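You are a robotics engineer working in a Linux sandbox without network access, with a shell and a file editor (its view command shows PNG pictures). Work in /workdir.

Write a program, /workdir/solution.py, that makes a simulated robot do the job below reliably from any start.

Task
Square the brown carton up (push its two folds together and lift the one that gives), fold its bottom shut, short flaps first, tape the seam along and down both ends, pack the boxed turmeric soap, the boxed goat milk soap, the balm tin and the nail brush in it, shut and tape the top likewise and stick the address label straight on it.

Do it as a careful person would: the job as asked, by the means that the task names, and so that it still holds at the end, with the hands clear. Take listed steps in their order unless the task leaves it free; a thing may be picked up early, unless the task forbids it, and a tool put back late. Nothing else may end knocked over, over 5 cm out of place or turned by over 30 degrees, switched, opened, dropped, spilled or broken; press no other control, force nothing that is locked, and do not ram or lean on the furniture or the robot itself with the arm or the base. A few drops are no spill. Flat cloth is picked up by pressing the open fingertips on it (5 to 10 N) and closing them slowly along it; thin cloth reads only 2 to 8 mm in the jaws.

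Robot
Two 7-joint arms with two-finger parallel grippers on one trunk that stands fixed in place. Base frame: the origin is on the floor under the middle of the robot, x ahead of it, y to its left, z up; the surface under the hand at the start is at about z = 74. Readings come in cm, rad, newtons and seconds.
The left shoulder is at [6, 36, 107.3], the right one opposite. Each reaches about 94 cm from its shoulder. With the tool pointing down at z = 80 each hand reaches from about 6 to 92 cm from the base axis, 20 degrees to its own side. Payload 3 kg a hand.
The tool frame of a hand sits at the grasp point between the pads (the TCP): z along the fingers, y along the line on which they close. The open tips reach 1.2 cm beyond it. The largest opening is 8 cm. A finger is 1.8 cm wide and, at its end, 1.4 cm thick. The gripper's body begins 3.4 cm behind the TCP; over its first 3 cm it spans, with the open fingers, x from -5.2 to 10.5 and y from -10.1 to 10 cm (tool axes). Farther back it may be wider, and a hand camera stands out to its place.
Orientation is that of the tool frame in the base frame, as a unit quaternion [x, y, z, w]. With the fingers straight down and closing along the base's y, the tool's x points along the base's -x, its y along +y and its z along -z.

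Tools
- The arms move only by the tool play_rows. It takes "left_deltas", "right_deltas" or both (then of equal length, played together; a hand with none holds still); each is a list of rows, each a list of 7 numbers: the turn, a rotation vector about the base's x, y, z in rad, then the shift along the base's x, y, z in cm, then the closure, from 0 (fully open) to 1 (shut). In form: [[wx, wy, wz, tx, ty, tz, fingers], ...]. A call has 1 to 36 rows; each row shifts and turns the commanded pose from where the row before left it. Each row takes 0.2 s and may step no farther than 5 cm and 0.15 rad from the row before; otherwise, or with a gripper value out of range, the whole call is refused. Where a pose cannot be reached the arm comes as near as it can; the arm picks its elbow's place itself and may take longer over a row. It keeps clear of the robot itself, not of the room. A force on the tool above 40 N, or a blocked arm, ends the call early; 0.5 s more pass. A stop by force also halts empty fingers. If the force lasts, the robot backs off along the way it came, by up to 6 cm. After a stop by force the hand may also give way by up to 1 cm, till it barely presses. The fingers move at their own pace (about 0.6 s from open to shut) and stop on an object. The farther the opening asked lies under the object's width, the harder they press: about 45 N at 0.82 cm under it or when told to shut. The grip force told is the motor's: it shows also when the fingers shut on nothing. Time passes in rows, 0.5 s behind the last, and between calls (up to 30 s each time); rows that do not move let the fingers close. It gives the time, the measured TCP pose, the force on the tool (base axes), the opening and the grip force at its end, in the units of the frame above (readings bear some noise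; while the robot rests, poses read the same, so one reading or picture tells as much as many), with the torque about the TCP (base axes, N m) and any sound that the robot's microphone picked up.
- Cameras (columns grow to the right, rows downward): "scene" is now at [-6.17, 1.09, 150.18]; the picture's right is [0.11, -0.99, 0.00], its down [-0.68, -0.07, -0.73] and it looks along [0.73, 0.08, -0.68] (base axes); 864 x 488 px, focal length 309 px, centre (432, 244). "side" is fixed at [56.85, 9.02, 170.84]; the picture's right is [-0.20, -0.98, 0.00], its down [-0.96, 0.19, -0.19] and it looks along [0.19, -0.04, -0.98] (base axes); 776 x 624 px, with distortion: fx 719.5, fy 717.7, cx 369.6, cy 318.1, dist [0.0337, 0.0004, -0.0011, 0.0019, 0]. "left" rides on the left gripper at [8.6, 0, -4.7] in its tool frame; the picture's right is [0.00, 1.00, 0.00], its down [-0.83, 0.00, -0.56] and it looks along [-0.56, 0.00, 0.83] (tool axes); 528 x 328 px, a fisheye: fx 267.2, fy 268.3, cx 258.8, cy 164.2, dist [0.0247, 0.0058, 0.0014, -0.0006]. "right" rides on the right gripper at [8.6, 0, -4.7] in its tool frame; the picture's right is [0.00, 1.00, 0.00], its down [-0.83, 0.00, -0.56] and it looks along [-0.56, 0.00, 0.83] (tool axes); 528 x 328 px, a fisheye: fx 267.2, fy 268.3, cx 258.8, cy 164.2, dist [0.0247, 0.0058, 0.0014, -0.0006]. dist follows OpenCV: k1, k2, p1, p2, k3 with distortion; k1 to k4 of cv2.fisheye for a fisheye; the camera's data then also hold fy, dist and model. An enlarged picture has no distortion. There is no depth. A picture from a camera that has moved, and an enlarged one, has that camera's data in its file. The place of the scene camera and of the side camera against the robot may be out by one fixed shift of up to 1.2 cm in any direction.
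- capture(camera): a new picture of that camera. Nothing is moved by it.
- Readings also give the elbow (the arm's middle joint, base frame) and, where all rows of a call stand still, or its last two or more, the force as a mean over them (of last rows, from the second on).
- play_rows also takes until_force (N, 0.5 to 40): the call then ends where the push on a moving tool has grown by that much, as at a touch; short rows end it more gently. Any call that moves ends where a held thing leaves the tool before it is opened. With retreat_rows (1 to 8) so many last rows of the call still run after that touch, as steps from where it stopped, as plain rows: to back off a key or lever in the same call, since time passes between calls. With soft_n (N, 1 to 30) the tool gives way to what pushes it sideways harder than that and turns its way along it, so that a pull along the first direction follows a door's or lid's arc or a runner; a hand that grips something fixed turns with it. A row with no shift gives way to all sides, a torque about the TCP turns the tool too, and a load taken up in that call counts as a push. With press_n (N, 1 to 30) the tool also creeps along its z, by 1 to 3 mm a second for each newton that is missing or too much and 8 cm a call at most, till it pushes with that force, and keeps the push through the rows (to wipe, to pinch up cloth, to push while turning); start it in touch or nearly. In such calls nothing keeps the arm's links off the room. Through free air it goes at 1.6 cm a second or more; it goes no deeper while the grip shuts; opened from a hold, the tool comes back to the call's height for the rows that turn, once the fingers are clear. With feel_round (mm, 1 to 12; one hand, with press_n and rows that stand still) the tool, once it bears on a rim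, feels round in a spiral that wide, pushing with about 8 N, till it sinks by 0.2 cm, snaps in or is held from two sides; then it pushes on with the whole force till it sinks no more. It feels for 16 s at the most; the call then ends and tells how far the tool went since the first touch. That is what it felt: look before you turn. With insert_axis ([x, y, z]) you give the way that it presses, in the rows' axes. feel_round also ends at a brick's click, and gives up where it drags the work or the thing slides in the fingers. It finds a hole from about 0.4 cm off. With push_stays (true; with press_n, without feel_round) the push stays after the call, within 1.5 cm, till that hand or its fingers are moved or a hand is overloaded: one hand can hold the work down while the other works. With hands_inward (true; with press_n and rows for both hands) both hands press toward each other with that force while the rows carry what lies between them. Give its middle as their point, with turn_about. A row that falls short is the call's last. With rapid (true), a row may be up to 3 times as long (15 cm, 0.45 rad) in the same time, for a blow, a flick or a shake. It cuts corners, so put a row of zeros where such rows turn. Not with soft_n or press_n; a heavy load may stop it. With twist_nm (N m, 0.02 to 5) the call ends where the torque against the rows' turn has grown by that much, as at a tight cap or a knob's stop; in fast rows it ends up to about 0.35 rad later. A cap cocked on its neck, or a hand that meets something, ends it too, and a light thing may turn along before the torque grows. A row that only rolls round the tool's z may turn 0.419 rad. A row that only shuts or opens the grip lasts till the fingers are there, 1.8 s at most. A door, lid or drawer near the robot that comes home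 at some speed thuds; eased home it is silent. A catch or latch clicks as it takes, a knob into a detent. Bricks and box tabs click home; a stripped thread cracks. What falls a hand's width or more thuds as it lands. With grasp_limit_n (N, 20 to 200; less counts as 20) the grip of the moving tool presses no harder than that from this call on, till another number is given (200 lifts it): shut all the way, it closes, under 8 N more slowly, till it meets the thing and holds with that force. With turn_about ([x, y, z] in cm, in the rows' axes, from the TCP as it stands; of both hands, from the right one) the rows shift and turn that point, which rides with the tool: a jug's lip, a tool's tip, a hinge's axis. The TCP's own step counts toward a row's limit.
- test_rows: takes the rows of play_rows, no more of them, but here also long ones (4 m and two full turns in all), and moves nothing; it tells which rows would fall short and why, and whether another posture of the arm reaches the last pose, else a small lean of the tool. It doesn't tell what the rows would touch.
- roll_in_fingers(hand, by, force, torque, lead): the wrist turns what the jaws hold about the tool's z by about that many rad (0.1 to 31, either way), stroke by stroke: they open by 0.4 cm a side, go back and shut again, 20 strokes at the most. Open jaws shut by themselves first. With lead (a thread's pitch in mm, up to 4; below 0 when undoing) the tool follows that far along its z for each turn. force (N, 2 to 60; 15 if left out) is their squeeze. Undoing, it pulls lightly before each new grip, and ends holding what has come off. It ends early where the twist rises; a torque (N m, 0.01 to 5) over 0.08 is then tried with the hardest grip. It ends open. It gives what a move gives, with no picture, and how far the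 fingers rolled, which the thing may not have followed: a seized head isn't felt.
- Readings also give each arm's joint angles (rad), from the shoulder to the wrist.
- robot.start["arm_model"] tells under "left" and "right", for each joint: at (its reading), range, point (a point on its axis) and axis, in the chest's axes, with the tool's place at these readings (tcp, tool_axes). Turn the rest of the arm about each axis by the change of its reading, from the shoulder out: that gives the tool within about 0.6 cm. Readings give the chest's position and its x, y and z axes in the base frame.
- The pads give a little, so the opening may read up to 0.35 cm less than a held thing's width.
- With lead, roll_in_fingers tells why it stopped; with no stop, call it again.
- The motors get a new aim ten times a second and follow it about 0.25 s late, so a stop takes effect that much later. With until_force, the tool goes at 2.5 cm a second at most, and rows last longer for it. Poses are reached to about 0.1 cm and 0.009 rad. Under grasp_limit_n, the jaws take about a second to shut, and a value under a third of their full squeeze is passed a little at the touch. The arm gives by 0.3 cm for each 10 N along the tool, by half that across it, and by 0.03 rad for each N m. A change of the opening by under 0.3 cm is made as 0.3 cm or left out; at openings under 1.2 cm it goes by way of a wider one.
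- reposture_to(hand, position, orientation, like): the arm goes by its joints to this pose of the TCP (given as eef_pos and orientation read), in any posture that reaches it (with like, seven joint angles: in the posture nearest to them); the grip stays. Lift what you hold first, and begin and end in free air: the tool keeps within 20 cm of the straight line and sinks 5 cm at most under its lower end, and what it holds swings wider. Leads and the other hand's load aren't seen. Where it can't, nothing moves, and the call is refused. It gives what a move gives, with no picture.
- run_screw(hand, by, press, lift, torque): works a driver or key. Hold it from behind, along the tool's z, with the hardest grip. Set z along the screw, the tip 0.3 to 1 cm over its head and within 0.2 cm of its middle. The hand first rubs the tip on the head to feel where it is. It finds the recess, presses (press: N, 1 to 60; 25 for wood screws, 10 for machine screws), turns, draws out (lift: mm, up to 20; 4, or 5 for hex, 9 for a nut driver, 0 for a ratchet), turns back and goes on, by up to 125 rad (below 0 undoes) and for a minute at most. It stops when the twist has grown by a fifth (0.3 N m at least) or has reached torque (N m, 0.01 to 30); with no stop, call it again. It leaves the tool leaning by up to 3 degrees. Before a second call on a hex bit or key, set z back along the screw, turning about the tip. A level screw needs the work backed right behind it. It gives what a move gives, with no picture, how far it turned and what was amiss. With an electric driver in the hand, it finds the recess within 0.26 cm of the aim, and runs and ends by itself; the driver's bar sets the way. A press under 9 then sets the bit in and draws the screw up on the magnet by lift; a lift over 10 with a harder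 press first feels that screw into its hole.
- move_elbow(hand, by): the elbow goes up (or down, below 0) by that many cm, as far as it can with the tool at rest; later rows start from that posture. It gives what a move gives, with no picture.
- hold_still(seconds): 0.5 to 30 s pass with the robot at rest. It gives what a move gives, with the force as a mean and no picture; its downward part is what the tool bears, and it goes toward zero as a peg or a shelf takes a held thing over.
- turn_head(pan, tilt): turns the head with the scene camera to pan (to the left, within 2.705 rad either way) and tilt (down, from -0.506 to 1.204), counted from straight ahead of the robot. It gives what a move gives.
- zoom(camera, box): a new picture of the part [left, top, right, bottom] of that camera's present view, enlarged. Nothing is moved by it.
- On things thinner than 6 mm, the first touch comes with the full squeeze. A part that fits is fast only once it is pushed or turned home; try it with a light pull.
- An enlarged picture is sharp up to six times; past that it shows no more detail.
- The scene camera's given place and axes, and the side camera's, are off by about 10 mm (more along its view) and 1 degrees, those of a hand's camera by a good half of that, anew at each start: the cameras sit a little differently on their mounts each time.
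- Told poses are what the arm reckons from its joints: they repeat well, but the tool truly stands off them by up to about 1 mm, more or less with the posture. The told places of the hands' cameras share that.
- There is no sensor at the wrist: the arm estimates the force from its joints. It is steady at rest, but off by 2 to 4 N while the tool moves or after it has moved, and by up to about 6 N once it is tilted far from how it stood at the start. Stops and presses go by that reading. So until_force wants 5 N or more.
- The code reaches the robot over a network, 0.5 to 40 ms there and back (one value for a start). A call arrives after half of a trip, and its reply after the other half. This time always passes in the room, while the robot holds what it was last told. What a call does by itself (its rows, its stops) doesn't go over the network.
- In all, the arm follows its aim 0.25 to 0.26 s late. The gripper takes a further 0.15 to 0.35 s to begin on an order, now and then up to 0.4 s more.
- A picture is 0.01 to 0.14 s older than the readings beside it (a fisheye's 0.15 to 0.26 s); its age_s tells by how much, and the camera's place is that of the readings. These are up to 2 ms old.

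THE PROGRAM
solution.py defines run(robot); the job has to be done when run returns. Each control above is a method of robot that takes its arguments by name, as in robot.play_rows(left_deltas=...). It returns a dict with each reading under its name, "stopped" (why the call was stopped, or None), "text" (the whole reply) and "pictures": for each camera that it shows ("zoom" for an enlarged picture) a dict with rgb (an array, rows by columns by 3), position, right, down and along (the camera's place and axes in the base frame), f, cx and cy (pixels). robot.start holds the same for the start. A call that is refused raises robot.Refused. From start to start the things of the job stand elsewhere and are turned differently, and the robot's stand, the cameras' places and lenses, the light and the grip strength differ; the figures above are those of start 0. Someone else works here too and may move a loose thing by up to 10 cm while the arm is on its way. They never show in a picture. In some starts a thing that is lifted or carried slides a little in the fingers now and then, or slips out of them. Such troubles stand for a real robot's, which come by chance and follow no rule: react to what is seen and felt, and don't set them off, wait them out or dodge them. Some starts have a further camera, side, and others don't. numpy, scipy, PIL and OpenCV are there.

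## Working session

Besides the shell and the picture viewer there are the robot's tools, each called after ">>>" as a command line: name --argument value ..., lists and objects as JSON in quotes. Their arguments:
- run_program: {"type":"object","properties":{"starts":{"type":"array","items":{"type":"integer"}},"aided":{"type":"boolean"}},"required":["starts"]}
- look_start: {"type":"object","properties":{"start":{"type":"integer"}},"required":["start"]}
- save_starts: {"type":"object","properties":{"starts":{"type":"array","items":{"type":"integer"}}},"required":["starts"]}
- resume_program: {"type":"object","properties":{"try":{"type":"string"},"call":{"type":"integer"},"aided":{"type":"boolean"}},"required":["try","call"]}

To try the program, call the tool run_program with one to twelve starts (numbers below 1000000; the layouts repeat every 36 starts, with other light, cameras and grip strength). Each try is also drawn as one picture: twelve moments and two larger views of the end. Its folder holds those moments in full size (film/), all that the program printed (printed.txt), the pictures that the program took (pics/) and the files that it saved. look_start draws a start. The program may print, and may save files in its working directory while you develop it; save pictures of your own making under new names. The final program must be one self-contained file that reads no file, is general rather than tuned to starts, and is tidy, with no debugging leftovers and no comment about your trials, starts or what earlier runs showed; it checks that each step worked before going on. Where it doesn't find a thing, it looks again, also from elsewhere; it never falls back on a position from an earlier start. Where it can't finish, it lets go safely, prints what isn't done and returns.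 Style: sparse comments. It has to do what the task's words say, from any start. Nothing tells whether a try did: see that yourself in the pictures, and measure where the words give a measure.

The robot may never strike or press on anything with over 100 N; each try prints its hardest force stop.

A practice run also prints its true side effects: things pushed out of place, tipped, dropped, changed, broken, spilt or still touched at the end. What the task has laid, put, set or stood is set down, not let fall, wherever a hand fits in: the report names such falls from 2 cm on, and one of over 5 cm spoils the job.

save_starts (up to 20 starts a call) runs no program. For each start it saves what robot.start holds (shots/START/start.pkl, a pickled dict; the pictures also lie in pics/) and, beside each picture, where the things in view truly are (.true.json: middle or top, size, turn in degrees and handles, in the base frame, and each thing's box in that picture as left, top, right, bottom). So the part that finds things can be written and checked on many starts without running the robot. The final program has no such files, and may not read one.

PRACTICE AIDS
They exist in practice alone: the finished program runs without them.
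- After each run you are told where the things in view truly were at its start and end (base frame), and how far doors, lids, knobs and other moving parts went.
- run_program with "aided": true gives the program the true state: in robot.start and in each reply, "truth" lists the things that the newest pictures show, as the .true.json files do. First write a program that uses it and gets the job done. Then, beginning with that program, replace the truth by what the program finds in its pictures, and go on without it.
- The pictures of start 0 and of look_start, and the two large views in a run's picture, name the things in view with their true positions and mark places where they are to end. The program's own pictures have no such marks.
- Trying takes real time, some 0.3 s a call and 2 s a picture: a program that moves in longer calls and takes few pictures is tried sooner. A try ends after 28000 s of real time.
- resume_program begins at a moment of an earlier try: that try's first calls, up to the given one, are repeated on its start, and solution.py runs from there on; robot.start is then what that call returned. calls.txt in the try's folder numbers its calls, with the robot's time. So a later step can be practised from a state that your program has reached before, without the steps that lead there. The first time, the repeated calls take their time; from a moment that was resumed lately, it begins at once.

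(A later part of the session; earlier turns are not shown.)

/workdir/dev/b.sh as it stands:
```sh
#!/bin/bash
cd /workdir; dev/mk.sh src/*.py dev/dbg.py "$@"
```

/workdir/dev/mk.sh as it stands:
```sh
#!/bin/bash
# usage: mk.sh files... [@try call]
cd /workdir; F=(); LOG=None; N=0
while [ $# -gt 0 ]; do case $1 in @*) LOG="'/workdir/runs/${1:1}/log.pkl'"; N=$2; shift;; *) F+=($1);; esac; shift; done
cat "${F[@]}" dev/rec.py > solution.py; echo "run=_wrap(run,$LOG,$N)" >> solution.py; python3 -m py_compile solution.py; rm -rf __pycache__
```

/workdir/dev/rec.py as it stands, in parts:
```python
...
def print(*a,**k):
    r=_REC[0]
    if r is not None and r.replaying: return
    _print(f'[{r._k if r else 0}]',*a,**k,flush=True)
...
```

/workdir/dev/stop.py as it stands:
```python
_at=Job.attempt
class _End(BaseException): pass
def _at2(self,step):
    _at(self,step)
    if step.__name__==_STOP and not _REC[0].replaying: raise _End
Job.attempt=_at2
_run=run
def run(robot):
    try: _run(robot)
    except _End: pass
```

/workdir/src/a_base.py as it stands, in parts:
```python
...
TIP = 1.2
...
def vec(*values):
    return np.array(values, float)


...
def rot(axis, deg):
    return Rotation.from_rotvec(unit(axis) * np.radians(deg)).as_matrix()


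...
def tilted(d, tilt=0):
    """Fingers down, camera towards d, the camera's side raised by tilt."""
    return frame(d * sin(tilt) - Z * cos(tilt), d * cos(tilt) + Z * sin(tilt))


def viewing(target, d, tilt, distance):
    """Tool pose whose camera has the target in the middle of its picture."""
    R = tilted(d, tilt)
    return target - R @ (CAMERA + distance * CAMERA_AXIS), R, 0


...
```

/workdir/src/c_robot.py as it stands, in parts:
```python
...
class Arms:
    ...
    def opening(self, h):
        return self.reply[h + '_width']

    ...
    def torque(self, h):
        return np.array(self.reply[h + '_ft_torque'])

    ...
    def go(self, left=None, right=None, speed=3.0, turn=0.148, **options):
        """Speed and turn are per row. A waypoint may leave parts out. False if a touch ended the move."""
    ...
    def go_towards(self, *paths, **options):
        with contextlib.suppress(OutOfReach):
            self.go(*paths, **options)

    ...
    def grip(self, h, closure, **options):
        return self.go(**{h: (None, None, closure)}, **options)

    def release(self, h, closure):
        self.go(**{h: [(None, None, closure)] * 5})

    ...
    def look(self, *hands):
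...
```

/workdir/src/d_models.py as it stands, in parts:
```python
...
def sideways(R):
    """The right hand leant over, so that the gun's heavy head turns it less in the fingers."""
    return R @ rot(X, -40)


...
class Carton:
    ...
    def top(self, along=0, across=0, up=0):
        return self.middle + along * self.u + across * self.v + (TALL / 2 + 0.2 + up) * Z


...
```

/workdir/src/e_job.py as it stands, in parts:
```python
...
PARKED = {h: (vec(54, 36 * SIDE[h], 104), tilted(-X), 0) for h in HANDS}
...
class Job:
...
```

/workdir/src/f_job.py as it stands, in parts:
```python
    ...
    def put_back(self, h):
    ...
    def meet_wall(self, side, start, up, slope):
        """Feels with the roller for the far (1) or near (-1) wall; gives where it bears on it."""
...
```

View /workdir/dev/s.png

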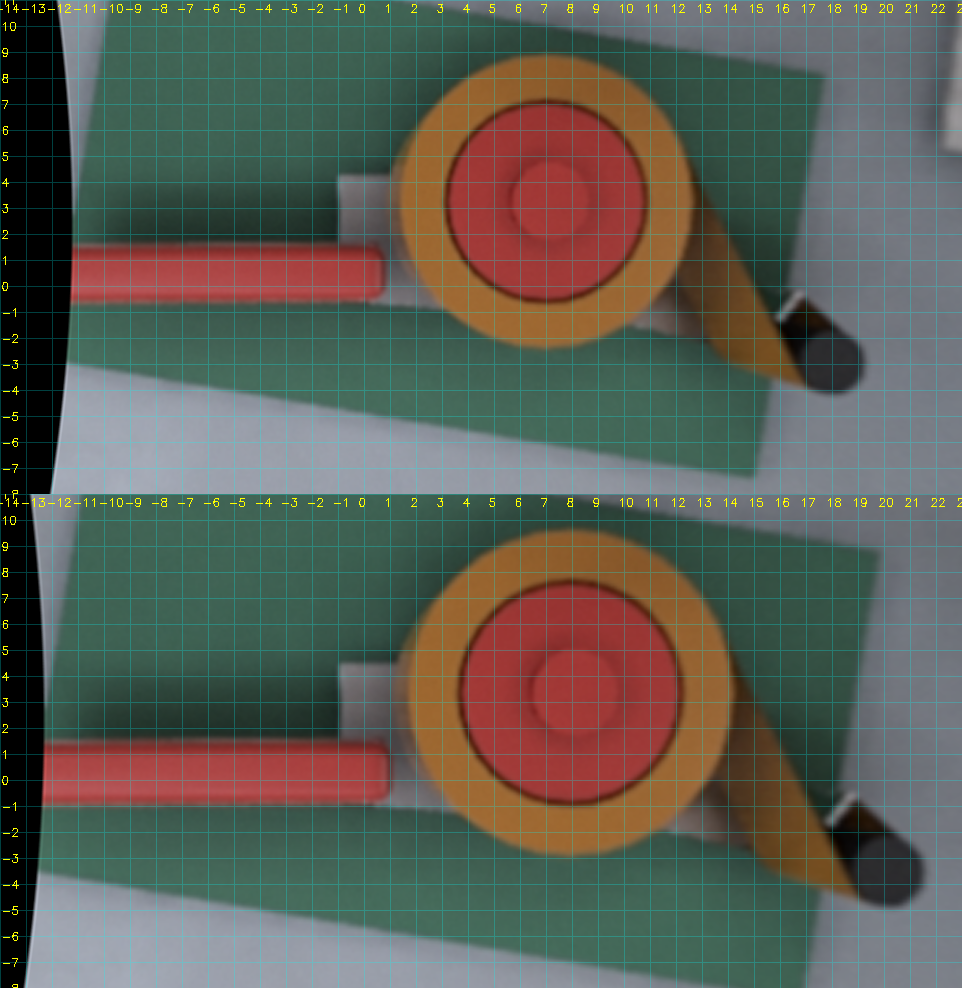

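```bash
cd /workdir; cat > dev/e.py <<'E'
def _ls(self):
    arms, box, gun = self.arms, self.box, self.gun_at
    def astride(up):
        R = rot(box.v, -35) @ tilted(-box.u)
        return box.top(-3, 0, up) - R @ vec(0.9, 0, TIP), R, 0
    arms.go(astride(8))
    arms.go(astride(-1.2), speed=0.6)
    arms.go(right=[gun(15.5, 5, 90), gun(15, -4.2, 102)], speed=1.5)
    for slope,press in ((102,.45),(102,1.3),(112,.45),(112,1.3),(94,1.3),(102,2.2)):
        arms.go(right=gun(15,-7,slope),speed=1)
        m0=arms.torque('right')@box.v
        far=self.meet_wall(1,13.7,-7,slope)-press
        o=[]
        for up in np.arange(-7,-0.4,0.8):
            arms.go(right=gun(far,up,slope),speed=0.4)
            t=arms.reply['text']; h=[l for l in t.split('\n') if l.startswith('heard')]
            o.append(f"{m0-arms.torque('right')@box.v:.2f}/{arms.opening('right')}{h[0][6:] if h else ''}")
        print(slope,press,round(far+press,2),' | '.join(o))
        arms.go(right=gun(15,up,slope),speed=1)
    raise _End
Job.lay_strip=_ls
E
echo "_STOP='tape'" > dev/st.py; dev/b.sh dev/st.py dev/stop.py dev/e.py @078_start117 169; head -3 runs/078_start117/calls.txt; sed -n 165,171p runs/078_start117/calls.txt | cut -c1-100
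```

```text
1 1.6 s play_rows
2 2.3 s play_rows
3 3.3 s hold_still
165 256.1 s hold_still
166 256.1 s capture
167 259.0 s play_rows
168 262.7 s play_rows
169 267.0 s play_rows
170 268.7 s play_rows
171 269.4 s play_rows
```

>>> resume_program --try "078_start117" --call 169 --aided true

```text
start 117: the program ran to its end; ended at 382 s after 112 calls; force stops 0; side effects: order carton back bottom is still touched; order carton front bottom is still touched; order gun is still touched; picture: runs/079_start117/film.png
truly, at the start (base frame, cm): brown carton middle [72.2, 2.6, 74.2], turned -93.0 degrees; boxed turmeric soap middle [62.4, 22.2, 75.8], turned -84.0 degrees; brown carton inside top [67.9, 2.8, 81.8], turned -93.0 degrees; boxed goat milk soap middle [61.6, 34.2, 75.8], turned -79.0 degrees; balm tin middle [72.4, 22.4, 75.8], turned -86.0 degrees; nail brush middle [72.0, 34.4, 75.9], turned -92.0 degrees; address label middle [85.9, 26.1, 81.5], turned -126.0 degrees; brown carton back wall middle [71.4, -12.4, 75.1], turned to 178.0 degrees (shut 90.0, open 0.0); brown carton back bottom flap middle [62.7, -12.0, 75.1], turned to 0.0 degrees (shut 90.0, open 0.0); brown carton right bottom flap middle [62.9, -15.5, 74.4], turned to -0.0 degrees (shut 90.0, open 0.0); brown carton back top flap middle [80.0, -12.9, 75.1], turned to 0.0 degrees (shut 90.0, open 0.0); goods mat middle [67.2, 28.5, 74.2], turned -86.0 degrees; red tape gun middle [72.2, -37.4, 77.4], turned 10.0 degrees; brown carton front bottom flap middle [63.5, 3.0, 74.2], turned to 0.0 degrees (shut 90.0, open 0.0); brown carton left bottom flap middle [64.1, 6.5, 74.8], turned to 0.0 degrees (shut 90.0, open 0.0); brown carton left wall middle [72.3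, 6.1, 74.8], turned to 2.0 degrees (shut 90.0, open 0.0)
truly, at the end (base frame, cm): brown carton middle [69.2, 2.9, 86.4], turned 164.0 degrees; boxed turmeric soap middle [65.4, 21.7, 75.8], turned -71.0 degrees; brown carton inside top [67.1, -4.5, 90.6], turned 164.0 degrees; boxed goat milk soap middle [61.6, 34.2, 75.8], turned -79.0 degrees; balm tin middle [72.4, 22.4, 75.8], turned -86.0 degrees; nail brush middle [72.0, 34.4, 75.9], turned -92.0 degrees; address label middle [85.9, 26.1, 81.5], turned -126.0 degrees; brown carton back bottom flap middle [65.8, -8.1, 91.2], turned to 90.4 degrees (shut 90.0, open 0.0); brown carton right bottom flap middle [59.9, -2.4, 90.7], turned to 91.9 degrees (shut 90.0, open 0.0); brown carton front bottom flap middle [68.1, -0.8, 91.2], turned to 90.5 degrees (shut 90.0, open 0.0); red tape gun middle [89.0, -11.3, 102.9], turned 165.0 degrees; brown carton back wall middle [64.7, -11.8, 86.4], turned to 90.7 degrees (shut 90.0, open 0.0); brown carton left bottom flap middle [74.1, -6.5, 90.5], turned to 94.7 degrees (shut 90.0, open 0.0); brown carton right wall middle [56.2, -1.3, 86.4], turned to 89.3 degrees (shut 90.0, open 0.0); brown carton left wall middle [77.7, -7.6, 86.4], turned to 89.3 degrees (shut 90.0, open 0.0); brown carton back top flap middle [64.7, -11.8, 77.8], turned to 0.4 degrees (shut 90.0, open 0.0)
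truly, parts that move: brown carton back wall turns from 90 (shut) to 0 (open) degrees: 178 at the start, 90.7 to 178 on the way, 90.7 at the end; brown carton back bottom flap turns from 90 (shut) to 0 (open) degrees: 0 at the start, 0 to 90.4 on the way, 90.4 at the end; brown carton right bottom flap turns from 90 (shut) to 0 (open) degrees: -0 at the start, -0 to 91.9 on the way, 91.9 at the end; brown carton back top flap turns from 90 (shut) to 0 (open) degrees: 0 at the start, 0 to 0.8 on the way, 0.4 at the end; brown carton front bottom flap turns from 90 (shut) to 0 (open) degrees: 0 at the start, 0 to 90.5 on the way, 90.5 at the end; brown carton left bottom flap turns from 90 (shut) to 0 (open) degrees: 0 at the start, 0 to 94.7 on the way, 94.7 at the end; brown carton left wall turns from 90 (shut) to 0 (open) degrees: 2 at the start, 2 to 89.3 on the way, 89.3 at the end; brown carton right wall turns from 90 (shut) to 0 (open) degrees: 89.3 at the start, 89.3 to 89.3 on the way, 89.3 at the end
[187] 102 0.45 11.95 0.52/2.23 | 0.57/2.23 | 0.42/2.23 | 0.54/2.23 | 0.39/2.23 | 0.43/2.23 | 0.40/2.23 | 0.40/2.23 | 0.45/2.23
[206] 102 1.3 11.95 0.70/2.3 | 0.72/2.32 | 0.60/2.32 | 0.76/2.32 | 0.82/2.32 | 0.65/2.32 | 0.65/2.32 | 0.77/2.32 | 0.65/2.32
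[225] 112 0.45 11.95 0.26/2.23 | 0.27/2.23 | 0.12/2.23 | 0.33/2.23 | 0.44/2.23 | 0.32/2.23 | 0.28/2.23 | 0.40/2.23 | 0.33/2.23
[243] 112 1.3 12.2 0.70/2.32 | 0.81/2.3 | 0.72/2.3 | 0.71/2.32 | 0.73/2.32 rip | 0.59/2.32 | 0.68/2.32 | 0.64/2.32 | 0.70/2.32 rip
[261] 94 1.3 12.2 0.88/2.28 | 0.80/2.28 | 0.79/2.28 | 0.62/2.28 | 0.76/2.28 rip | 0.78/2.3 rip | 0.87/2.3 | 0.84/2.3 | 0.73/2.3
[280] 102 2.2 11.95 0.74/2.42 | 0.62/2.42 | 0.54/2.42 | 0.45/2.42 | 0.41/2.42 | 0.48/2.42 rip | 0.43/2.42 | 0.34/2.42 rip | 0.40/2.42
```

View /workdir/runs/079_start117/film.png

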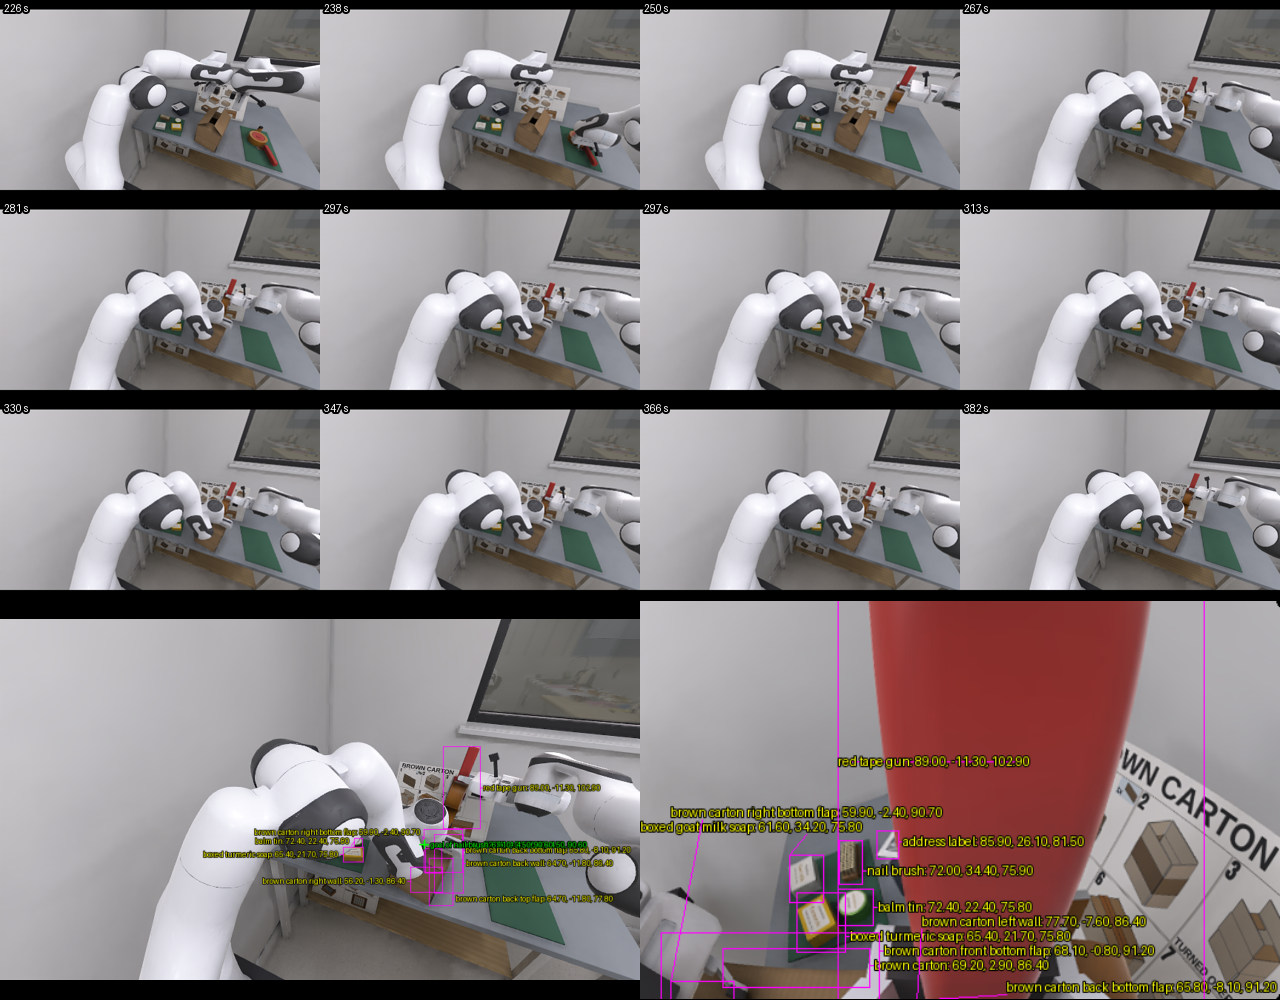

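```bash
cd /workdir; python3 dev/t3.py 079_start117 170 280 | awk '{print}' | cut -c1-175 | sed -e 's/box \[[^]]*\]//' | awk 'NR%2==0 || /heard/' | head -70
```

```text
171 along 13.75 across -0.54 up -7.06 slope 102.2 M 0.08 Fu 3.8 Fz -5.5  w 2.21 gun h[ 6.23 -0.01 -0.07] c[-3.22  1.71  0.09]
173 along 13.07 across -0.49 up -6.97 slope 102.3 M 0.06 Fu 3.0 Fz -5.6  w 2.21 gun h[ 6.15  0.   -0.04] c[-3.2   1.72  0.09]
175 along 12.65 across -0.52 up -6.99 slope 102.1 M 0.13 Fu 2.4 Fz -5.2  w 2.21 gun h[ 6.17  0.08 -0.05] c[-3.19  1.77  0.09]
177 along 12.21 across -0.56 up -7.06 slope 102.1 M -0.05 Fu 3.4 Fz -4.9  w 2.21 gun h[ 6.21  0.03 -0.06] c[-3.14  1.7   0.09]
179 along 11.87 across -0.61 up -7.08 slope 101.1 M -0.62 Fu 9.2 Fz -3.1  w 2.23 gun h[ 6.17 -0.07 -0.02] c[-3.15  1.76  0.1 ]
181 along 11.86 across -0.61 up -5.51 slope 101.4 M -0.51 Fu 3.8 Fz -5.2  w 2.23 gun h[ 6.13 -0.16 -0.02] c[-3.16  1.81  0.13]
183 along 11.94 across -0.59 up -3.97 slope 101.4 M -0.48 Fu 5.9 Fz -4.9  w 2.23 gun h[ 6.19 -0.16 -0.01] c[-3.1   1.84  0.04]
185 along 11.92 across -0.59 up -2.38 slope 101.4 M -0.50 Fu 5.0 Fz -4.7  w 2.23 gun h[ 6.11 -0.11 -0.05] c[-3.19  1.85  0.12]
187 along 11.91 across -0.59 up -0.78 slope 101.3 M -0.55 Fu 4.5 Fz -4.5  w 2.23 gun h[ 6.2  -0.11 -0.03] c[-3.21  1.77  0.1 ]
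189 along 14.89 across -0.59 up -6.96 slope 102.4 M 0.12 Fu 2.1 Fz -2.3  w 2.21 gun h[ 6.14 -0.06  0.  ] c[-3.2   1.69  0.05]
191 along 13.35 across -0.57 up -6.93 slope 102.4 M 0.07 Fu 2.5 Fz -3.4  w 2.21 gun h[ 6.13  0.   -0.  ] c[-3.21  1.77  0.03]
193 along 12.92 across -0.57 up -6.97 slope 102.4 M 0.03 Fu 3.6 Fz -3.7  w 2.21 gun h[6.17 0.03 0.01] c[-3.18  1.76  0.13]
195 along 12.38 across -0.56 up -6.98 slope 102.3 M 0.04 Fu 3.1 Fz -4.0  w 2.21 gun h[ 6.15 -0.03  0.  ] c[-3.19  1.71  0.04]
197 along 12.23 across -0.59 up -7.10 slope 101.4 M -0.54 Fu 6.3 Fz -2.4  w 2.21 gun h[ 6.15 -0.03  0.  ] c[-3.19  1.75  0.09]
199 along 11.02 across -0.59 up -6.35 slope 101.2 M -0.60 Fu 6.0 Fz -4.0  w 2.32 gun h[ 5.98 -0.45 -0.07] c[-3.13  1.96  0.12]
201 along 10.97 across -0.58 up -4.68 slope 101.4 M -0.64 Fu 5.7 Fz -6.1  w 2.32 gun h[ 6.04 -0.43  0.04] c[-3.16  1.97  0.1 ]
203 along 10.96 across -0.56 up -3.06 slope 101.4 M -0.54 Fu 5.8 Fz -5.1  w 2.32 gun h[ 6.03 -0.41  0.01] c[-3.18  1.99  0.08]
205 along 10.96 across -0.62 up -1.51 slope 101.3 M -0.65 Fu 4.9 Fz -2.8  w 2.32 gun h[ 6.05 -0.49  0.02] c[-3.14  2.    0.12]
207 along 14.91 across -0.56 up -0.67 slope 102.3 M 0.19 Fu -0.7 Fz -3.7  w 2.21 gun h[ 5.94 -0.02 -0.  ] c[-3.4   1.7   0.13]
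209 along 13.60 across -0.61 up -6.90 slope 112.2 M 0.07 Fu 3.3 Fz -4.7  w 2.21 gun h[ 5.96  0.02 -0.05] c[-3.4   1.69  0.1 ]
211 along 13.10 across -0.62 up -7.00 slope 112.2 M 0.04 Fu 3.1 Fz -3.4  w 2.21 gun h[ 5.94  0.   -0.02] c[-3.38  1.78  0.08]
213 along 12.59 across -0.64 up -6.88 slope 112.2 M 0.09 Fu 2.9 Fz -3.4  w 2.21 gun h[ 5.93 -0.01 -0.01] c[-3.39  1.78  0.08]
215 along 12.26 across -0.59 up -6.97 slope 111.9 M -0.02 Fu 3.7 Fz -5.1  w 2.21 gun h[ 5.96  0.03 -0.05] c[-3.38  1.73  0.12]
217 along 11.85 across -0.75 up -7.07 slope 111.2 M -0.45 Fu 5.7 Fz -6.9  w 2.23 gun h[ 5.95 -0.16  0.03] c[-3.37  1.79  0.13]
219 along 11.73 across -0.73 up -5.48 slope 111.5 M -0.31 Fu 6.5 Fz -4.7  w 2.23 gun h[ 5.94 -0.16 -0.02] c[-3.38  1.85  0.09]
221 along 11.76 across -0.76 up -3.94 slope 111.4 M -0.63 Fu 6.4 Fz -5.3  w 2.23 gun h[ 5.94 -0.23 -0.03] c[-3.35  1.84  0.11]
223 along 11.76 across -0.81 up -2.34 slope 111.4 M -0.47 Fu 5.4 Fz -6.6  w 2.23 gun h[ 5.94 -0.22  0.03] c[-3.34  1.87  0.07]
225 along 11.73 across -0.73 up -0.65 slope 111.4 M -0.51 Fu 4.5 Fz -4.8  w 2.23 gun h[ 5.86 -0.22  0.01] c[-3.32  1.85  0.07]
227 along 14.86 across -0.72 up -6.80 slope 112.4 M 0.10 Fu 5.2 Fz -1.5  w 2.21 gun h[ 5.87 -0.03  0.04] c[-3.44  1.78  0.16]
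229 along 13.28 across -0.68 up -6.86 slope 112.4 M 0.03 Fu 2.4 Fz -4.1  w 2.21 gun h[ 5.84  0.01 -0.03] c[-3.5   1.73  0.06]
231 along 12.82 across -0.68 up -6.89 slope 112.4 M 0.15 Fu 1.4 Fz -3.2  w 2.21 gun h[ 5.89  0.04 -0.04] c[-3.46  1.76  0.05]
233 along 12.35 across -0.69 up -6.93 slope 112.4 M 0.22 Fu 1.7 Fz -2.1  w 2.21 gun h[ 5.9  -0.04  0.02] c[-3.45  1.68  0.11]
235 along 11.25 across -0.74 up -7.10 slope 111.1 M -0.60 Fu 8.1 Fz -3.5  w 2.32 gun h[ 5.77 -0.38 -0.03] c[-3.41  1.93  0.08]
237 along 11.18 across -0.73 up -5.53 slope 111.3 M -0.62 Fu 6.7 Fz -5.5  w 2.3 gun h[ 5.82 -0.45 -0.  ] c[-3.4   2.05  0.07]
239 along 11.19 across -0.78 up -3.95 slope 111.3 M -0.63 Fu 6.5 Fz -6.0  w 2.32 gun h[ 5.75 -0.43  0.05] c[-3.41  1.95  0.09] heard: rip
241 along 11.17 across -0.74 up -2.31 slope 111.4 M -0.58 Fu 6.0 Fz -3.6  w 2.32 gun h[ 5.82 -0.46 -0.05] c[-3.43  1.95  0.07]
243 along 11.15 across -0.73 up -0.67 slope 111.3 M -0.59 Fu 7.3 Fz -5.4  w 2.32 gun h[ 5.79 -0.37 -0.06] c[-3.38  1.98  0.06] heard: rip
245 along 14.92 across -0.75 up -6.94 slope 94.4 M 0.22 Fu 2.2 Fz -1.9  w 2.21 gun h[ 5.67 -0.02  0.01] c[-3.63  1.74  0.13] heard: snap
247 along 13.33 across -0.71 up -6.97 slope 94.4 M 0.12 Fu 3.7 Fz -4.8  w 2.21 gun h[ 5.7  -0.01  0.03] c[-3.6   1.74  0.14]
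249 along 12.82 across -0.67 up -6.89 slope 94.4 M 0.19 Fu 3.9 Fz -3.3  w 2.21 gun h[ 5.72  0.08 -0.02] c[-3.68  1.75  0.06]
251 along 12.35 across -0.68 up -6.93 slope 94.4 M 0.04 Fu 4.4 Fz -4.4  w 2.21 gun h[ 5.76  0.05 -0.05] c[-3.64  1.71  0.03]
253 along 11.32 across -0.69 up -6.97 slope 93.1 M -0.66 Fu 7.9 Fz -1.6  w 2.28 gun h[ 5.67 -0.27 -0.  ] c[-3.62  1.91  0.07]
255 along 11.28 across -0.76 up -5.36 slope 93.2 M -0.58 Fu 7.0 Fz -4.2  w 2.28 gun h[ 5.67 -0.36 -0.02] c[-3.62  1.93  0.1 ]
257 along 11.31 across -0.78 up -3.74 slope 93.2 M -0.54 Fu 5.8 Fz -2.6  w 2.28 gun h[ 5.65 -0.29  0.03] c[-3.64  1.9   0.13] heard: rip
258 along 11.29 across -0.81 up -3.05 slope 93.1 M -0.56 Fu 4.7 Fz -3.6  w 2.3 gun h[ 5.66 -0.36 -0.01] c[-3.53  1.92  0.13] heard: rip
259 along 11.29 across -0.81 up -2.22 slope 93.1 M -0.65 Fu 6.3 Fz -5.1  w 2.3 gun h[ 5.62 -0.34 -0.03] c[-3.57  1.93  0.12]
261 along 11.29 across -0.80 up -0.63 slope 93.2 M -0.52 Fu 5.2 Fz -7.1  w 2.3 gun h[ 5.65 -0.31 -0.01] c[-3.63  1.99  0.14]
263 along 14.89 across -0.71 up -7.02 slope 102.3 M 0.04 Fu 1.7 Fz -2.9  w 2.21 gun h[ 5.59  0.02 -0.01] c[-3.76  1.73  0.15] heard: snap
265 along 13.34 across -0.71 up -6.96 slope 102.2 M 0.24 Fu 1.9 Fz -2.3  w 2.21 gun h[5.62 0.02 0.07] c[-3.72  1.74  0.12]
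267 along 12.84 across -0.72 up -6.89 slope 102.3 M 0.09 Fu 4.1 Fz -2.6  w 2.21 gun h[ 5.55 -0.02  0.03] c[-3.79  1.72  0.09]
269 along 12.43 across -0.77 up -7.00 slope 102.2 M -0.01 Fu 3.9 Fz -2.7  w 2.21 gun h[5.56 0.03 0.06] c[-3.79  1.75  0.12]
271 along 12.33 across -0.75 up -7.14 slope 101.1 M -0.52 Fu 7.0 Fz -1.6  w 2.21 gun h[5.55 0.02 0.03] c[-3.79  1.76  0.14]
273 along 10.19 across -0.81 up -6.38 slope 101.1 M -0.58 Fu 5.6 Fz -4.7  w 2.42 gun h[ 5.46 -0.62 -0.04] c[-3.66  2.24  0.11]
275 along 10.17 across -0.82 up -4.76 slope 100.9 M -0.41 Fu 6.6 Fz -6.2  w 2.42 gun h[ 5.39 -0.72  0.02] c[-3.62  2.2   0.1 ]
277 along 10.18 across -0.84 up -3.13 slope 101.0 M -0.44 Fu 5.0 Fz -4.9  w 2.42 gun h[ 5.39 -0.63 -0.  ] c[-3.64  2.18  0.14] heard: rip
279 along 10.18 across -0.78 up -1.53 slope 101.1 M -0.30 Fu 6.1 Fz -5.2  w 2.42 gun h[ 5.39 -0.72 -0.  ] c[-3.61  2.23  0.08] heard: rip
```

```bash
cd /workdir; cat > dev/e.py <<'E'
def _lift(self, h, pose, width, squeeze):
    arms, (p, R, closure) = self.arms, pose
    arms.go(**{h: [(p + 4 * Z, R), (p,)]}, speed=1, until_force=12)
    arms.release(h, 0.62)
    p = p - 1.0 * R[:, 0]
    arms.go(**{h: (p,)}, speed=0.3)
    self.taken[h] = p, R, closure
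    arms.grip(h, 1, grasp_limit_n=squeeze)
    arms.go(**{h: (p + 4 * Z,)}, speed=0.6)
    return True
Job.lift=_lift
def _ls(self):
    arms, box, gun = self.arms, self.box, self.gun_at
    def astride(up):
        R = rot(box.v, -35) @ tilted(-box.u)
        return box.top(-3, 0, up) - R @ vec(0.9, 0, TIP), R, 0
    arms.go(astride(8))
    arms.go(astride(-1.2), speed=0.6)
    arms.go(right=[gun(15.5, 5, 90), gun(15, -4.2, 102)], speed=1.5)
    for slope,press in ((102,.45),(102,.9),(96,.9),(102,1.4)):
        arms.go(right=gun(15,-7,slope),speed=1)
        m0=arms.torque('right')@box.v
        far=self.meet_wall(1,13.7,-7,slope)-press
        o=[]
        for up in np.arange(-7,-0.4,0.8):
            arms.go(right=gun(far,up,slope),speed=0.4)
            t=arms.reply['text']; h=[l for l in t.split('\n') if l.startswith('heard')]
            o.append(f"{m0-arms.torque('right')@box.v:.2f}/{arms.opening('right')}{h[0][6:] if h else ''}")
        print(slope,press,round(far+press,2),' | '.join(o))
        arms.go(right=gun(15,up,slope),speed=1)
    raise _End
Job.lay_strip=_ls
E
dev/b.sh dev/st.py dev/stop.py dev/e.py @078_start117 154
```

```text
(no output)
```

>>> resume_program --try "078_start117" --call 154 --aided true

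```text
start 117: the program ran to its end; ended at 347 s after 93 calls; force stops 0; side effects: order carton back bottom is still touched; order carton front bottom is still touched; order gun is still touched; picture: runs/080_start117/film.png
truly, at the start (base frame, cm): brown carton middle [72.2, 2.6, 74.2], turned -93.0 degrees; boxed turmeric soap middle [62.4, 22.2, 75.8], turned -84.0 degrees; brown carton inside top [67.9, 2.8, 81.8], turned -93.0 degrees; boxed goat milk soap middle [61.6, 34.2, 75.8], turned -79.0 degrees; balm tin middle [72.4, 22.4, 75.8], turned -86.0 degrees; nail brush middle [72.0, 34.4, 75.9], turned -92.0 degrees; address label middle [85.9, 26.1, 81.5], turned -126.0 degrees; brown carton back wall middle [71.4, -12.4, 75.1], turned to 178.0 degrees (shut 90.0, open 0.0); brown carton back bottom flap middle [62.7, -12.0, 75.1], turned to 0.0 degrees (shut 90.0, open 0.0); brown carton right bottom flap middle [62.9, -15.5, 74.4], turned to -0.0 degrees (shut 90.0, open 0.0); brown carton back top flap middle [80.0, -12.9, 75.1], turned to 0.0 degrees (shut 90.0, open 0.0); goods mat middle [67.2, 28.5, 74.2], turned -86.0 degrees; red tape gun middle [72.2, -37.4, 77.4], turned 10.0 degrees; brown carton front bottom flap middle [63.5, 3.0, 74.2], turned to 0.0 degrees (shut 90.0, open 0.0); brown carton left bottom flap middle [64.1, 6.5, 74.8], turned to 0.0 degrees (shut 90.0, open 0.0); brown carton left wall middle [72.3, 6.1, 74.8], turned to 2.0 degrees (shut 90.0, open 0.0)
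truly, at the end (base frame, cm): brown carton middle [69.2, 3.0, 86.4], turned 164.0 degrees; boxed turmeric soap middle [65.4, 21.7, 75.8], turned -71.0 degrees; brown carton inside top [67.1, -4.4, 90.6], turned 164.0 degrees; boxed goat milk soap middle [61.6, 34.2, 75.8], turned -79.0 degrees; balm tin middle [72.4, 22.4, 75.8], turned -86.0 degrees; nail brush middle [72.0, 34.4, 75.9], turned -92.0 degrees; address label middle [85.9, 26.1, 81.5], turned -126.0 degrees; brown carton back bottom flap middle [65.8, -8.1, 91.2], turned to 90.4 degrees (shut 90.0, open 0.0); brown carton right bottom flap middle [59.9, -2.3, 90.7], turned to 92.0 degrees (shut 90.0, open 0.0); brown carton front bottom flap middle [68.2, -0.7, 91.2], turned to 90.5 degrees (shut 90.0, open 0.0); red tape gun middle [89.0, -11.0, 103.2], turned 164.0 degrees; brown carton back wall middle [64.7, -11.7, 86.4], turned to 90.8 degrees (shut 90.0, open 0.0); brown carton right wall middle [56.3, -1.2, 86.4], turned to 89.2 degrees (shut 90.0, open 0.0); brown carton left bottom flap middle [74.1, -6.4, 90.5], turned to 94.7 degrees (shut 90.0, open 0.0); brown carton left wall middle [77.7, -7.6, 86.4], turned to 89.2 degrees (shut 90.0, open 0.0); brown carton right top flap middle [56.3, -1.2, 78.2], turned to 0.0 degrees (shut 90.0, open 0.0)
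truly, parts that move: brown carton back wall turns from 90 (shut) to 0 (open) degrees: 178 at the start, 90.7 to 178 on the way, 90.8 at the end; brown carton back bottom flap turns from 90 (shut) to 0 (open) degrees: 0 at the start, 0 to 90.4 on the way, 90.4 at the end; brown carton right bottom flap turns from 90 (shut) to 0 (open) degrees: -0 at the start, -0 to 92 on the way, 92 at the end; brown carton back top flap turns from 90 (shut) to 0 (open) degrees: 0 at the start, -0.1 to 0.8 on the way, -0.1 at the end; brown carton front bottom flap turns from 90 (shut) to 0 (open) degrees: 0 at the start, 0 to 90.5 on the way, 90.5 at the end; brown carton left bottom flap turns from 90 (shut) to 0 (open) degrees: 0 at the start, 0 to 94.7 on the way, 94.7 at the end; brown carton left wall turns from 90 (shut) to 0 (open) degrees: 2 at the start, 2 to 89.3 on the way, 89.2 at the end; brown carton right wall turns from 90 (shut) to 0 (open) degrees: 89.3 at the start, 89.2 to 89.3 on the way, 89.2 at the end
[189] 102 0.45 11.95 0.81/2.23 | 0.69/2.23 | 0.64/2.23 | 0.64/2.23 | 0.66/2.23 | 0.59/2.23 | 0.70/2.23 | 0.69/2.23 | 0.68/2.23
[208] 102 0.9 11.95 0.56/2.28 | 0.45/2.28 | 0.46/2.28 | 0.44/2.28 | 0.54/2.28 | 0.33/2.28 | 0.37/2.28 | 0.35/2.28 | 0.28/2.28
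[227] 96 0.9 11.95 0.63/2.25 | 0.61/2.28 | 0.61/2.28 | 0.58/2.28 | 0.57/2.28 rip | 0.54/2.28 | 0.57/2.28 rip | 0.75/2.28 rip | 0.59/2.28
[246] 102 1.4 11.95 0.86/2.35 | 0.71/2.35 | 0.71/2.35 | 0.69/2.35 | 0.68/2.35 rip | 0.56/2.35 | 0.61/2.35 rip | 0.76/2.35 | 0.73/2.35 rip
```

```bash
cd /workdir; python3 dev/t3.py 080_start117 155 247 | sed -e 's/box \[[^]]*\]//' | awk 'NR<8 || NR%4==0 || /heard/' | cut -c1-160; grep held_gun runs/080_start117/dbg.txt
```

```text
155 along 27.70 across -25.31 up -17.14 slope 0.1 M 0.06 Fu 0.9 Fz 4.0  w 6.39 gun h[ 6.16 -0.17  0.01] c[-3.2   1.61 -0.01]
156 along 27.70 across -25.31 up -17.15 slope 0.1 M 0.06 Fu 0.9 Fz 4.0  w 2.99 gun h[ 6.16 -0.17  0.  ] c[-3.2   1.61 -0.02]
157 along 28.54 across -24.96 up -16.99 slope -0.0 M -0.06 Fu -3.6 Fz 4.8  w 2.99 gun h[ 6.54 -0.06  0.11] c[-2.8   1.61  0.11]
158 along 28.61 across -25.02 up -16.98 slope -0.1 M -0.03 Fu -1.9 Fz 3.3  w 2.21 gun h[6.54 0.07 0.08] c[-2.87  1.68  0.1 ]
159 along 28.61 across -24.95 up -13.17 slope 0.4 M 0.11 Fu 0.5 Fz -4.3  w 2.21 gun h[ 6.52  0.   -0.32] c[-2.82  1.69  0.22]
160 along 28.62 across -24.98 up -7.12 slope 0.0 M 0.39 Fu 2.6 Fz -4.7  w 2.21 gun h[ 6.54 -0.02 -0.3 ] c[-2.8   1.74  0.26]
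161 along 15.02 across -15.96 up 7.15 slope 90.0 M 0.15 Fu 2.2 Fz -3.5  w 2.21 gun h[ 6.55  0.02 -0.28] c[-2.75  1.75  0.23]
162 along 15.03 across -15.94 up 7.12 slope 90.0 M 0.16 Fu 3.1 Fz -3.8  w 2.21 gun h[ 6.58  0.01 -0.29] c[-2.72  1.71  0.31]
167 along 15.03 across -15.95 up 7.12 slope 90.0 M 0.25 Fu 0.1 Fz -3.9  w 2.21 gun h[ 6.58  0.01 -0.28] c[-2.72  1.74  0.23]
172 along 14.86 across -1.33 up -7.54 slope 102.0 M 0.21 Fu 2.9 Fz -3.9  w 2.21 gun h[ 6.6   0.01 -0.2 ] c[-2.74  1.69  0.25]
176 along 12.84 across -1.36 up -7.43 slope 102.0 M 0.06 Fu 2.9 Fz -3.5  w 2.21 gun h[ 6.61  0.04 -0.23] c[-2.73  1.71  0.32]
180 along 12.13 across -1.37 up -7.50 slope 101.3 M -0.46 Fu 5.7 Fz -3.6  w 2.21 gun h[ 6.58  0.01 -0.26] c[-2.75  1.75  0.33]
184 along 11.67 across -1.54 up -5.14 slope 101.4 M -0.43 Fu 6.4 Fz -4.6  w 2.23 gun h[ 6.49 -0.16 -0.22] c[-2.78  1.83  0.3 ]
188 along 11.67 across -1.52 up -1.89 slope 101.2 M -0.48 Fu 5.5 Fz -3.1  w 2.23 gun h[ 6.51 -0.2  -0.24] c[-2.75  1.86  0.29]
192 along 13.52 across -1.44 up -7.42 slope 102.3 M -0.02 Fu 2.1 Fz -4.4  w 2.21 gun h[ 6.54 -0.02 -0.23] c[-2.8   1.73  0.25]
196 along 12.49 across -1.43 up -7.35 slope 102.2 M 0.15 Fu 2.7 Fz -2.9  w 2.21 gun h[ 6.56  0.01 -0.21] c[-2.78  1.74  0.27]
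200 along 11.39 across -1.53 up -7.53 slope 101.0 M -0.64 Fu 7.2 Fz -3.7  w 2.28 gun h[ 6.4  -0.32 -0.17] c[-2.84  1.91  0.32]
204 along 11.26 across -1.49 up -4.33 slope 101.2 M -0.62 Fu 5.5 Fz -4.0  w 2.28 gun h[ 6.43 -0.31 -0.21] c[-2.79  1.97  0.28]
208 along 11.23 across -1.48 up -1.15 slope 101.4 M -0.36 Fu 4.9 Fz -4.9  w 2.28 gun h[ 6.47 -0.35 -0.25] c[-2.75  1.93  0.34]
212 along 13.38 across -1.42 up -7.43 slope 96.2 M 0.16 Fu 2.6 Fz -3.9  w 2.21 gun h[ 6.36 -0.04 -0.23] c[-2.99  1.7   0.32]
216 along 12.38 across -1.46 up -7.44 slope 96.2 M 0.24 Fu 3.0 Fz -4.0  w 2.21 gun h[ 6.38  0.01 -0.23] c[-2.97  1.76  0.31]
220 along 11.47 across -1.49 up -6.73 slope 94.8 M -0.44 Fu 7.2 Fz -6.1  w 2.28 gun h[ 6.31 -0.28 -0.2 ] c[-2.93  1.86  0.33]
223 along 11.36 across -1.46 up -4.33 slope 95.1 M -0.40 Fu 6.6 Fz -5.4  w 2.28 gun h[ 6.32 -0.35 -0.27] c[-2.9   1.92  0.29] heard: rip
224 along 11.35 across -1.45 up -3.51 slope 95.2 M -0.36 Fu 6.0 Fz -5.0  w 2.28 gun h[ 6.32 -0.33 -0.16] c[-2.91  1.9   0.27]
225 along 11.35 across -1.43 up -2.69 slope 95.2 M -0.39 Fu 5.1 Fz -4.1  w 2.28 gun h[ 6.3  -0.32 -0.18] c[-2.93  1.91  0.25] heard: rip
226 along 11.35 across -1.39 up -1.92 slope 95.1 M -0.58 Fu 5.9 Fz -4.3  w 2.28 gun h[ 6.31 -0.38 -0.2 ] c[-2.91  1.89  0.34] heard: rip
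228 along 14.78 across -1.52 up -1.03 slope 96.4 M 0.03 Fu 0.8 Fz -3.6  w 2.21 gun h[ 6.3   0.03 -0.19] c[-3.05  1.72  0.33]
229 along 14.69 across -1.43 up -7.42 slope 102.5 M 0.14 Fu 2.1 Fz -2.9  w 2.21 gun h[ 6.25 -0.02 -0.21] c[-3.08  1.73  0.33] heard: snap
232 along 13.03 across -1.44 up -7.40 slope 102.4 M 0.02 Fu 4.6 Fz -2.0  w 2.21 gun h[ 6.32 -0.   -0.16] c[-3.01  1.75  0.29]
236 along 12.24 across -1.49 up -7.44 slope 101.9 M -0.31 Fu 5.5 Fz -3.4  w 2.21 gun h[ 6.28 -0.01 -0.23] c[-3.05  1.72  0.36]
240 along 10.78 across -1.52 up -5.88 slope 101.3 M -0.57 Fu 6.9 Fz -2.9  w 2.35 gun h[ 6.14 -0.49 -0.16] c[-3.04  2.01  0.25]
242 along 10.76 across -1.46 up -4.24 slope 101.3 M -0.55 Fu 5.4 Fz -5.9  w 2.35 gun h[ 6.11 -0.52 -0.15] c[-2.97  1.97  0.27] heard: rip
244 along 10.75 across -1.56 up -2.76 slope 101.4 M -0.47 Fu 6.8 Fz -7.2  w 2.35 gun h[ 6.11 -0.6  -0.2 ] c[-3.04  1.99  0.35] heard: rip
246 along 10.74 across -1.52 up -1.12 slope 101.3 M -0.60 Fu 5.1 Fz -4.7  w 2.35 gun h[ 6.08 -0.55 -0.21] c[-2.98  2.    0.33] heard: rip
[168] SEE held_gun [0.64 0.22 3.37] 0.77 | TRUE [ 6.58  0.01 -0.28] [-2.72  1.74  0.23] 75.0 93
```

```bash
cd /workdir; python3 - <<'E'
s=open('dev/e.py').read()
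s=s.replace("    raise _End\n","""    arms.go(right=gun(16,6,90),speed=1.5)
    arms.go(astride(8),(gun(16,6,90)[0]-16*box.v,),speed=1.5)
    arms.go(PARKED['left'],(vec(60, -36, 100), sideways(tilted(-X))), speed=2.5)
    self.put_back('right')
    arms.go_towards(right=viewing(box.top(11.3, 0, -4), rot(Z, -50) @ box.u, -20, 19))
    v,=arms.look('right')
    cv2.imwrite('far.png',cv2.resize(v.rgb[:,:,::-1].astype(np.uint8),None,fx=1.6,fy=1.6))
    raise _End
""")
open('dev/e.py','w').write(s)
E
dev/b.sh dev/st.py dev/stop.py dev/e.py @080_start117 247
```

```text
(no output)
```

>>> resume_program --try "080_start117" --call 247 --aided true

```text
start 117: the program ran to its end; ended at 374 s after 13 calls; force stops 0; side effects: none; picture: runs/081_start117/film.png
truly, at the start (base frame, cm): brown carton middle [72.2, 2.6, 74.2], turned -93.0 degrees; boxed turmeric soap middle [62.4, 22.2, 75.8], turned -84.0 degrees; brown carton inside top [67.9, 2.8, 81.8], turned -93.0 degrees; boxed goat milk soap middle [61.6, 34.2, 75.8], turned -79.0 degrees; balm tin middle [72.4, 22.4, 75.8], turned -86.0 degrees; nail brush middle [72.0, 34.4, 75.9], turned -92.0 degrees; address label middle [85.9, 26.1, 81.5], turned -126.0 degrees; brown carton back wall middle [71.4, -12.4, 75.1], turned to 178.0 degrees (shut 90.0, open 0.0); brown carton back bottom flap middle [62.7, -12.0, 75.1], turned to 0.0 degrees (shut 90.0, open 0.0); brown carton right bottom flap middle [62.9, -15.5, 74.4], turned to -0.0 degrees (shut 90.0, open 0.0); brown carton back top flap middle [80.0, -12.9, 75.1], turned to 0.0 degrees (shut 90.0, open 0.0); goods mat middle [67.2, 28.5, 74.2], turned -86.0 degrees; red tape gun middle [72.2, -37.4, 77.4], turned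 10.0 degrees; brown carton front bottom flap middle [63.5, 3.0, 74.2], turned to 0.0 degrees (shut 90.0, open 0.0); brown carton left bottom flap middle [64.1, 6.5, 74.8], turned to 0.0 degrees (shut 90.0, open 0.0); brown carton left wall middle [72.3, 6.1, 74.8], turned to 2.0 degrees (shut 90.0, open 0.0)
truly, at the end (base frame, cm): brown carton middle [69.1, 2.9, 86.4], turned 164.0 degrees; boxed turmeric soap middle [65.4, 21.7, 75.8], turned -71.0 degrees; brown carton inside top [67.0, -4.5, 90.6], turned 164.0 degrees; boxed goat milk soap middle [61.6, 34.2, 75.8], turned -79.0 degrees; balm tin middle [72.4, 22.4, 75.8], turned -86.0 degrees; nail brush middle [72.0, 34.4, 75.9], turned -92.0 degrees; address label middle [85.9, 26.1, 81.5], turned -126.0 degrees; brown carton left bottom flap middle [74.0, -6.5, 90.5], turned to 94.7 degrees (shut 90.0, open 0.0); brown carton left wall middle [77.7, -7.6, 86.4], turned to 89.1 degrees (shut 90.0, open 0.0); brown carton back bottom flap middle [65.5, -8.9, 93.5], turned to 53.2 degrees (shut 90.0, open 0.0); brown carton front bottom flap middle [68.3, -0.1, 93.5], turned to 53.4 degrees (shut 90.0, open 0.0); brown carton back wall middle [64.7, -11.8, 86.4], turned to 90.9 degrees (shut 90.0, open 0.0); brown carton left top flap middle [77.7, -7.6, 78.2], turned to -0.0 degrees (shut 90.0, open 0.0); brown carton right bottom flap middle [59.8, -2.5, 90.7], turned to 91.4 degrees (shut 90.0, open 0.0); brown carton back top flap middle [64.7, -11.8, 77.8], turned to 0.2 degrees (shut 90.0, open 0.0); brown carton front top flap middle [69.1, 2.8, 77.8], turned to 1.4 degrees (shut 90.0, open 0.0)
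truly, parts that move: brown carton back wall turns from 90 (shut) to 0 (open) degrees: 178 at the start, 90.7 to 178 on the way, 90.9 at the end; brown carton back bottom flap turns from 90 (shut) to 0 (open) degrees: 0 at the start, 0 to 90.2 on the way, 53.2 at the end; brown carton right bottom flap turns from 90 (shut) to 0 (open) degrees: -0 at the start, -0 to 91.6 on the way, 91.4 at the end; brown carton back top flap turns from 90 (shut) to 0 (open) degrees: 0 at the start, 0 to 0.8 on the way, 0.2 at the end; brown carton front bottom flap turns from 90 (shut) to 0 (open) degrees: 0 at the start, 0 to 90.4 on the way, 53.4 at the end; brown carton left bottom flap turns from 90 (shut) to 0 (open) degrees: 0 at the start, 0 to 94.7 on the way, 94.7 at the end; brown carton left wall turns from 90 (shut) to 0 (open) degrees: 2 at the start, 2 to 89.3 on the way, 89.1 at the end; brown carton right wall turns from 90 (shut) to 0 (open) degrees: 89.3 at the start, 89.1 to 89.3 on the way, 89.1 at the end
```

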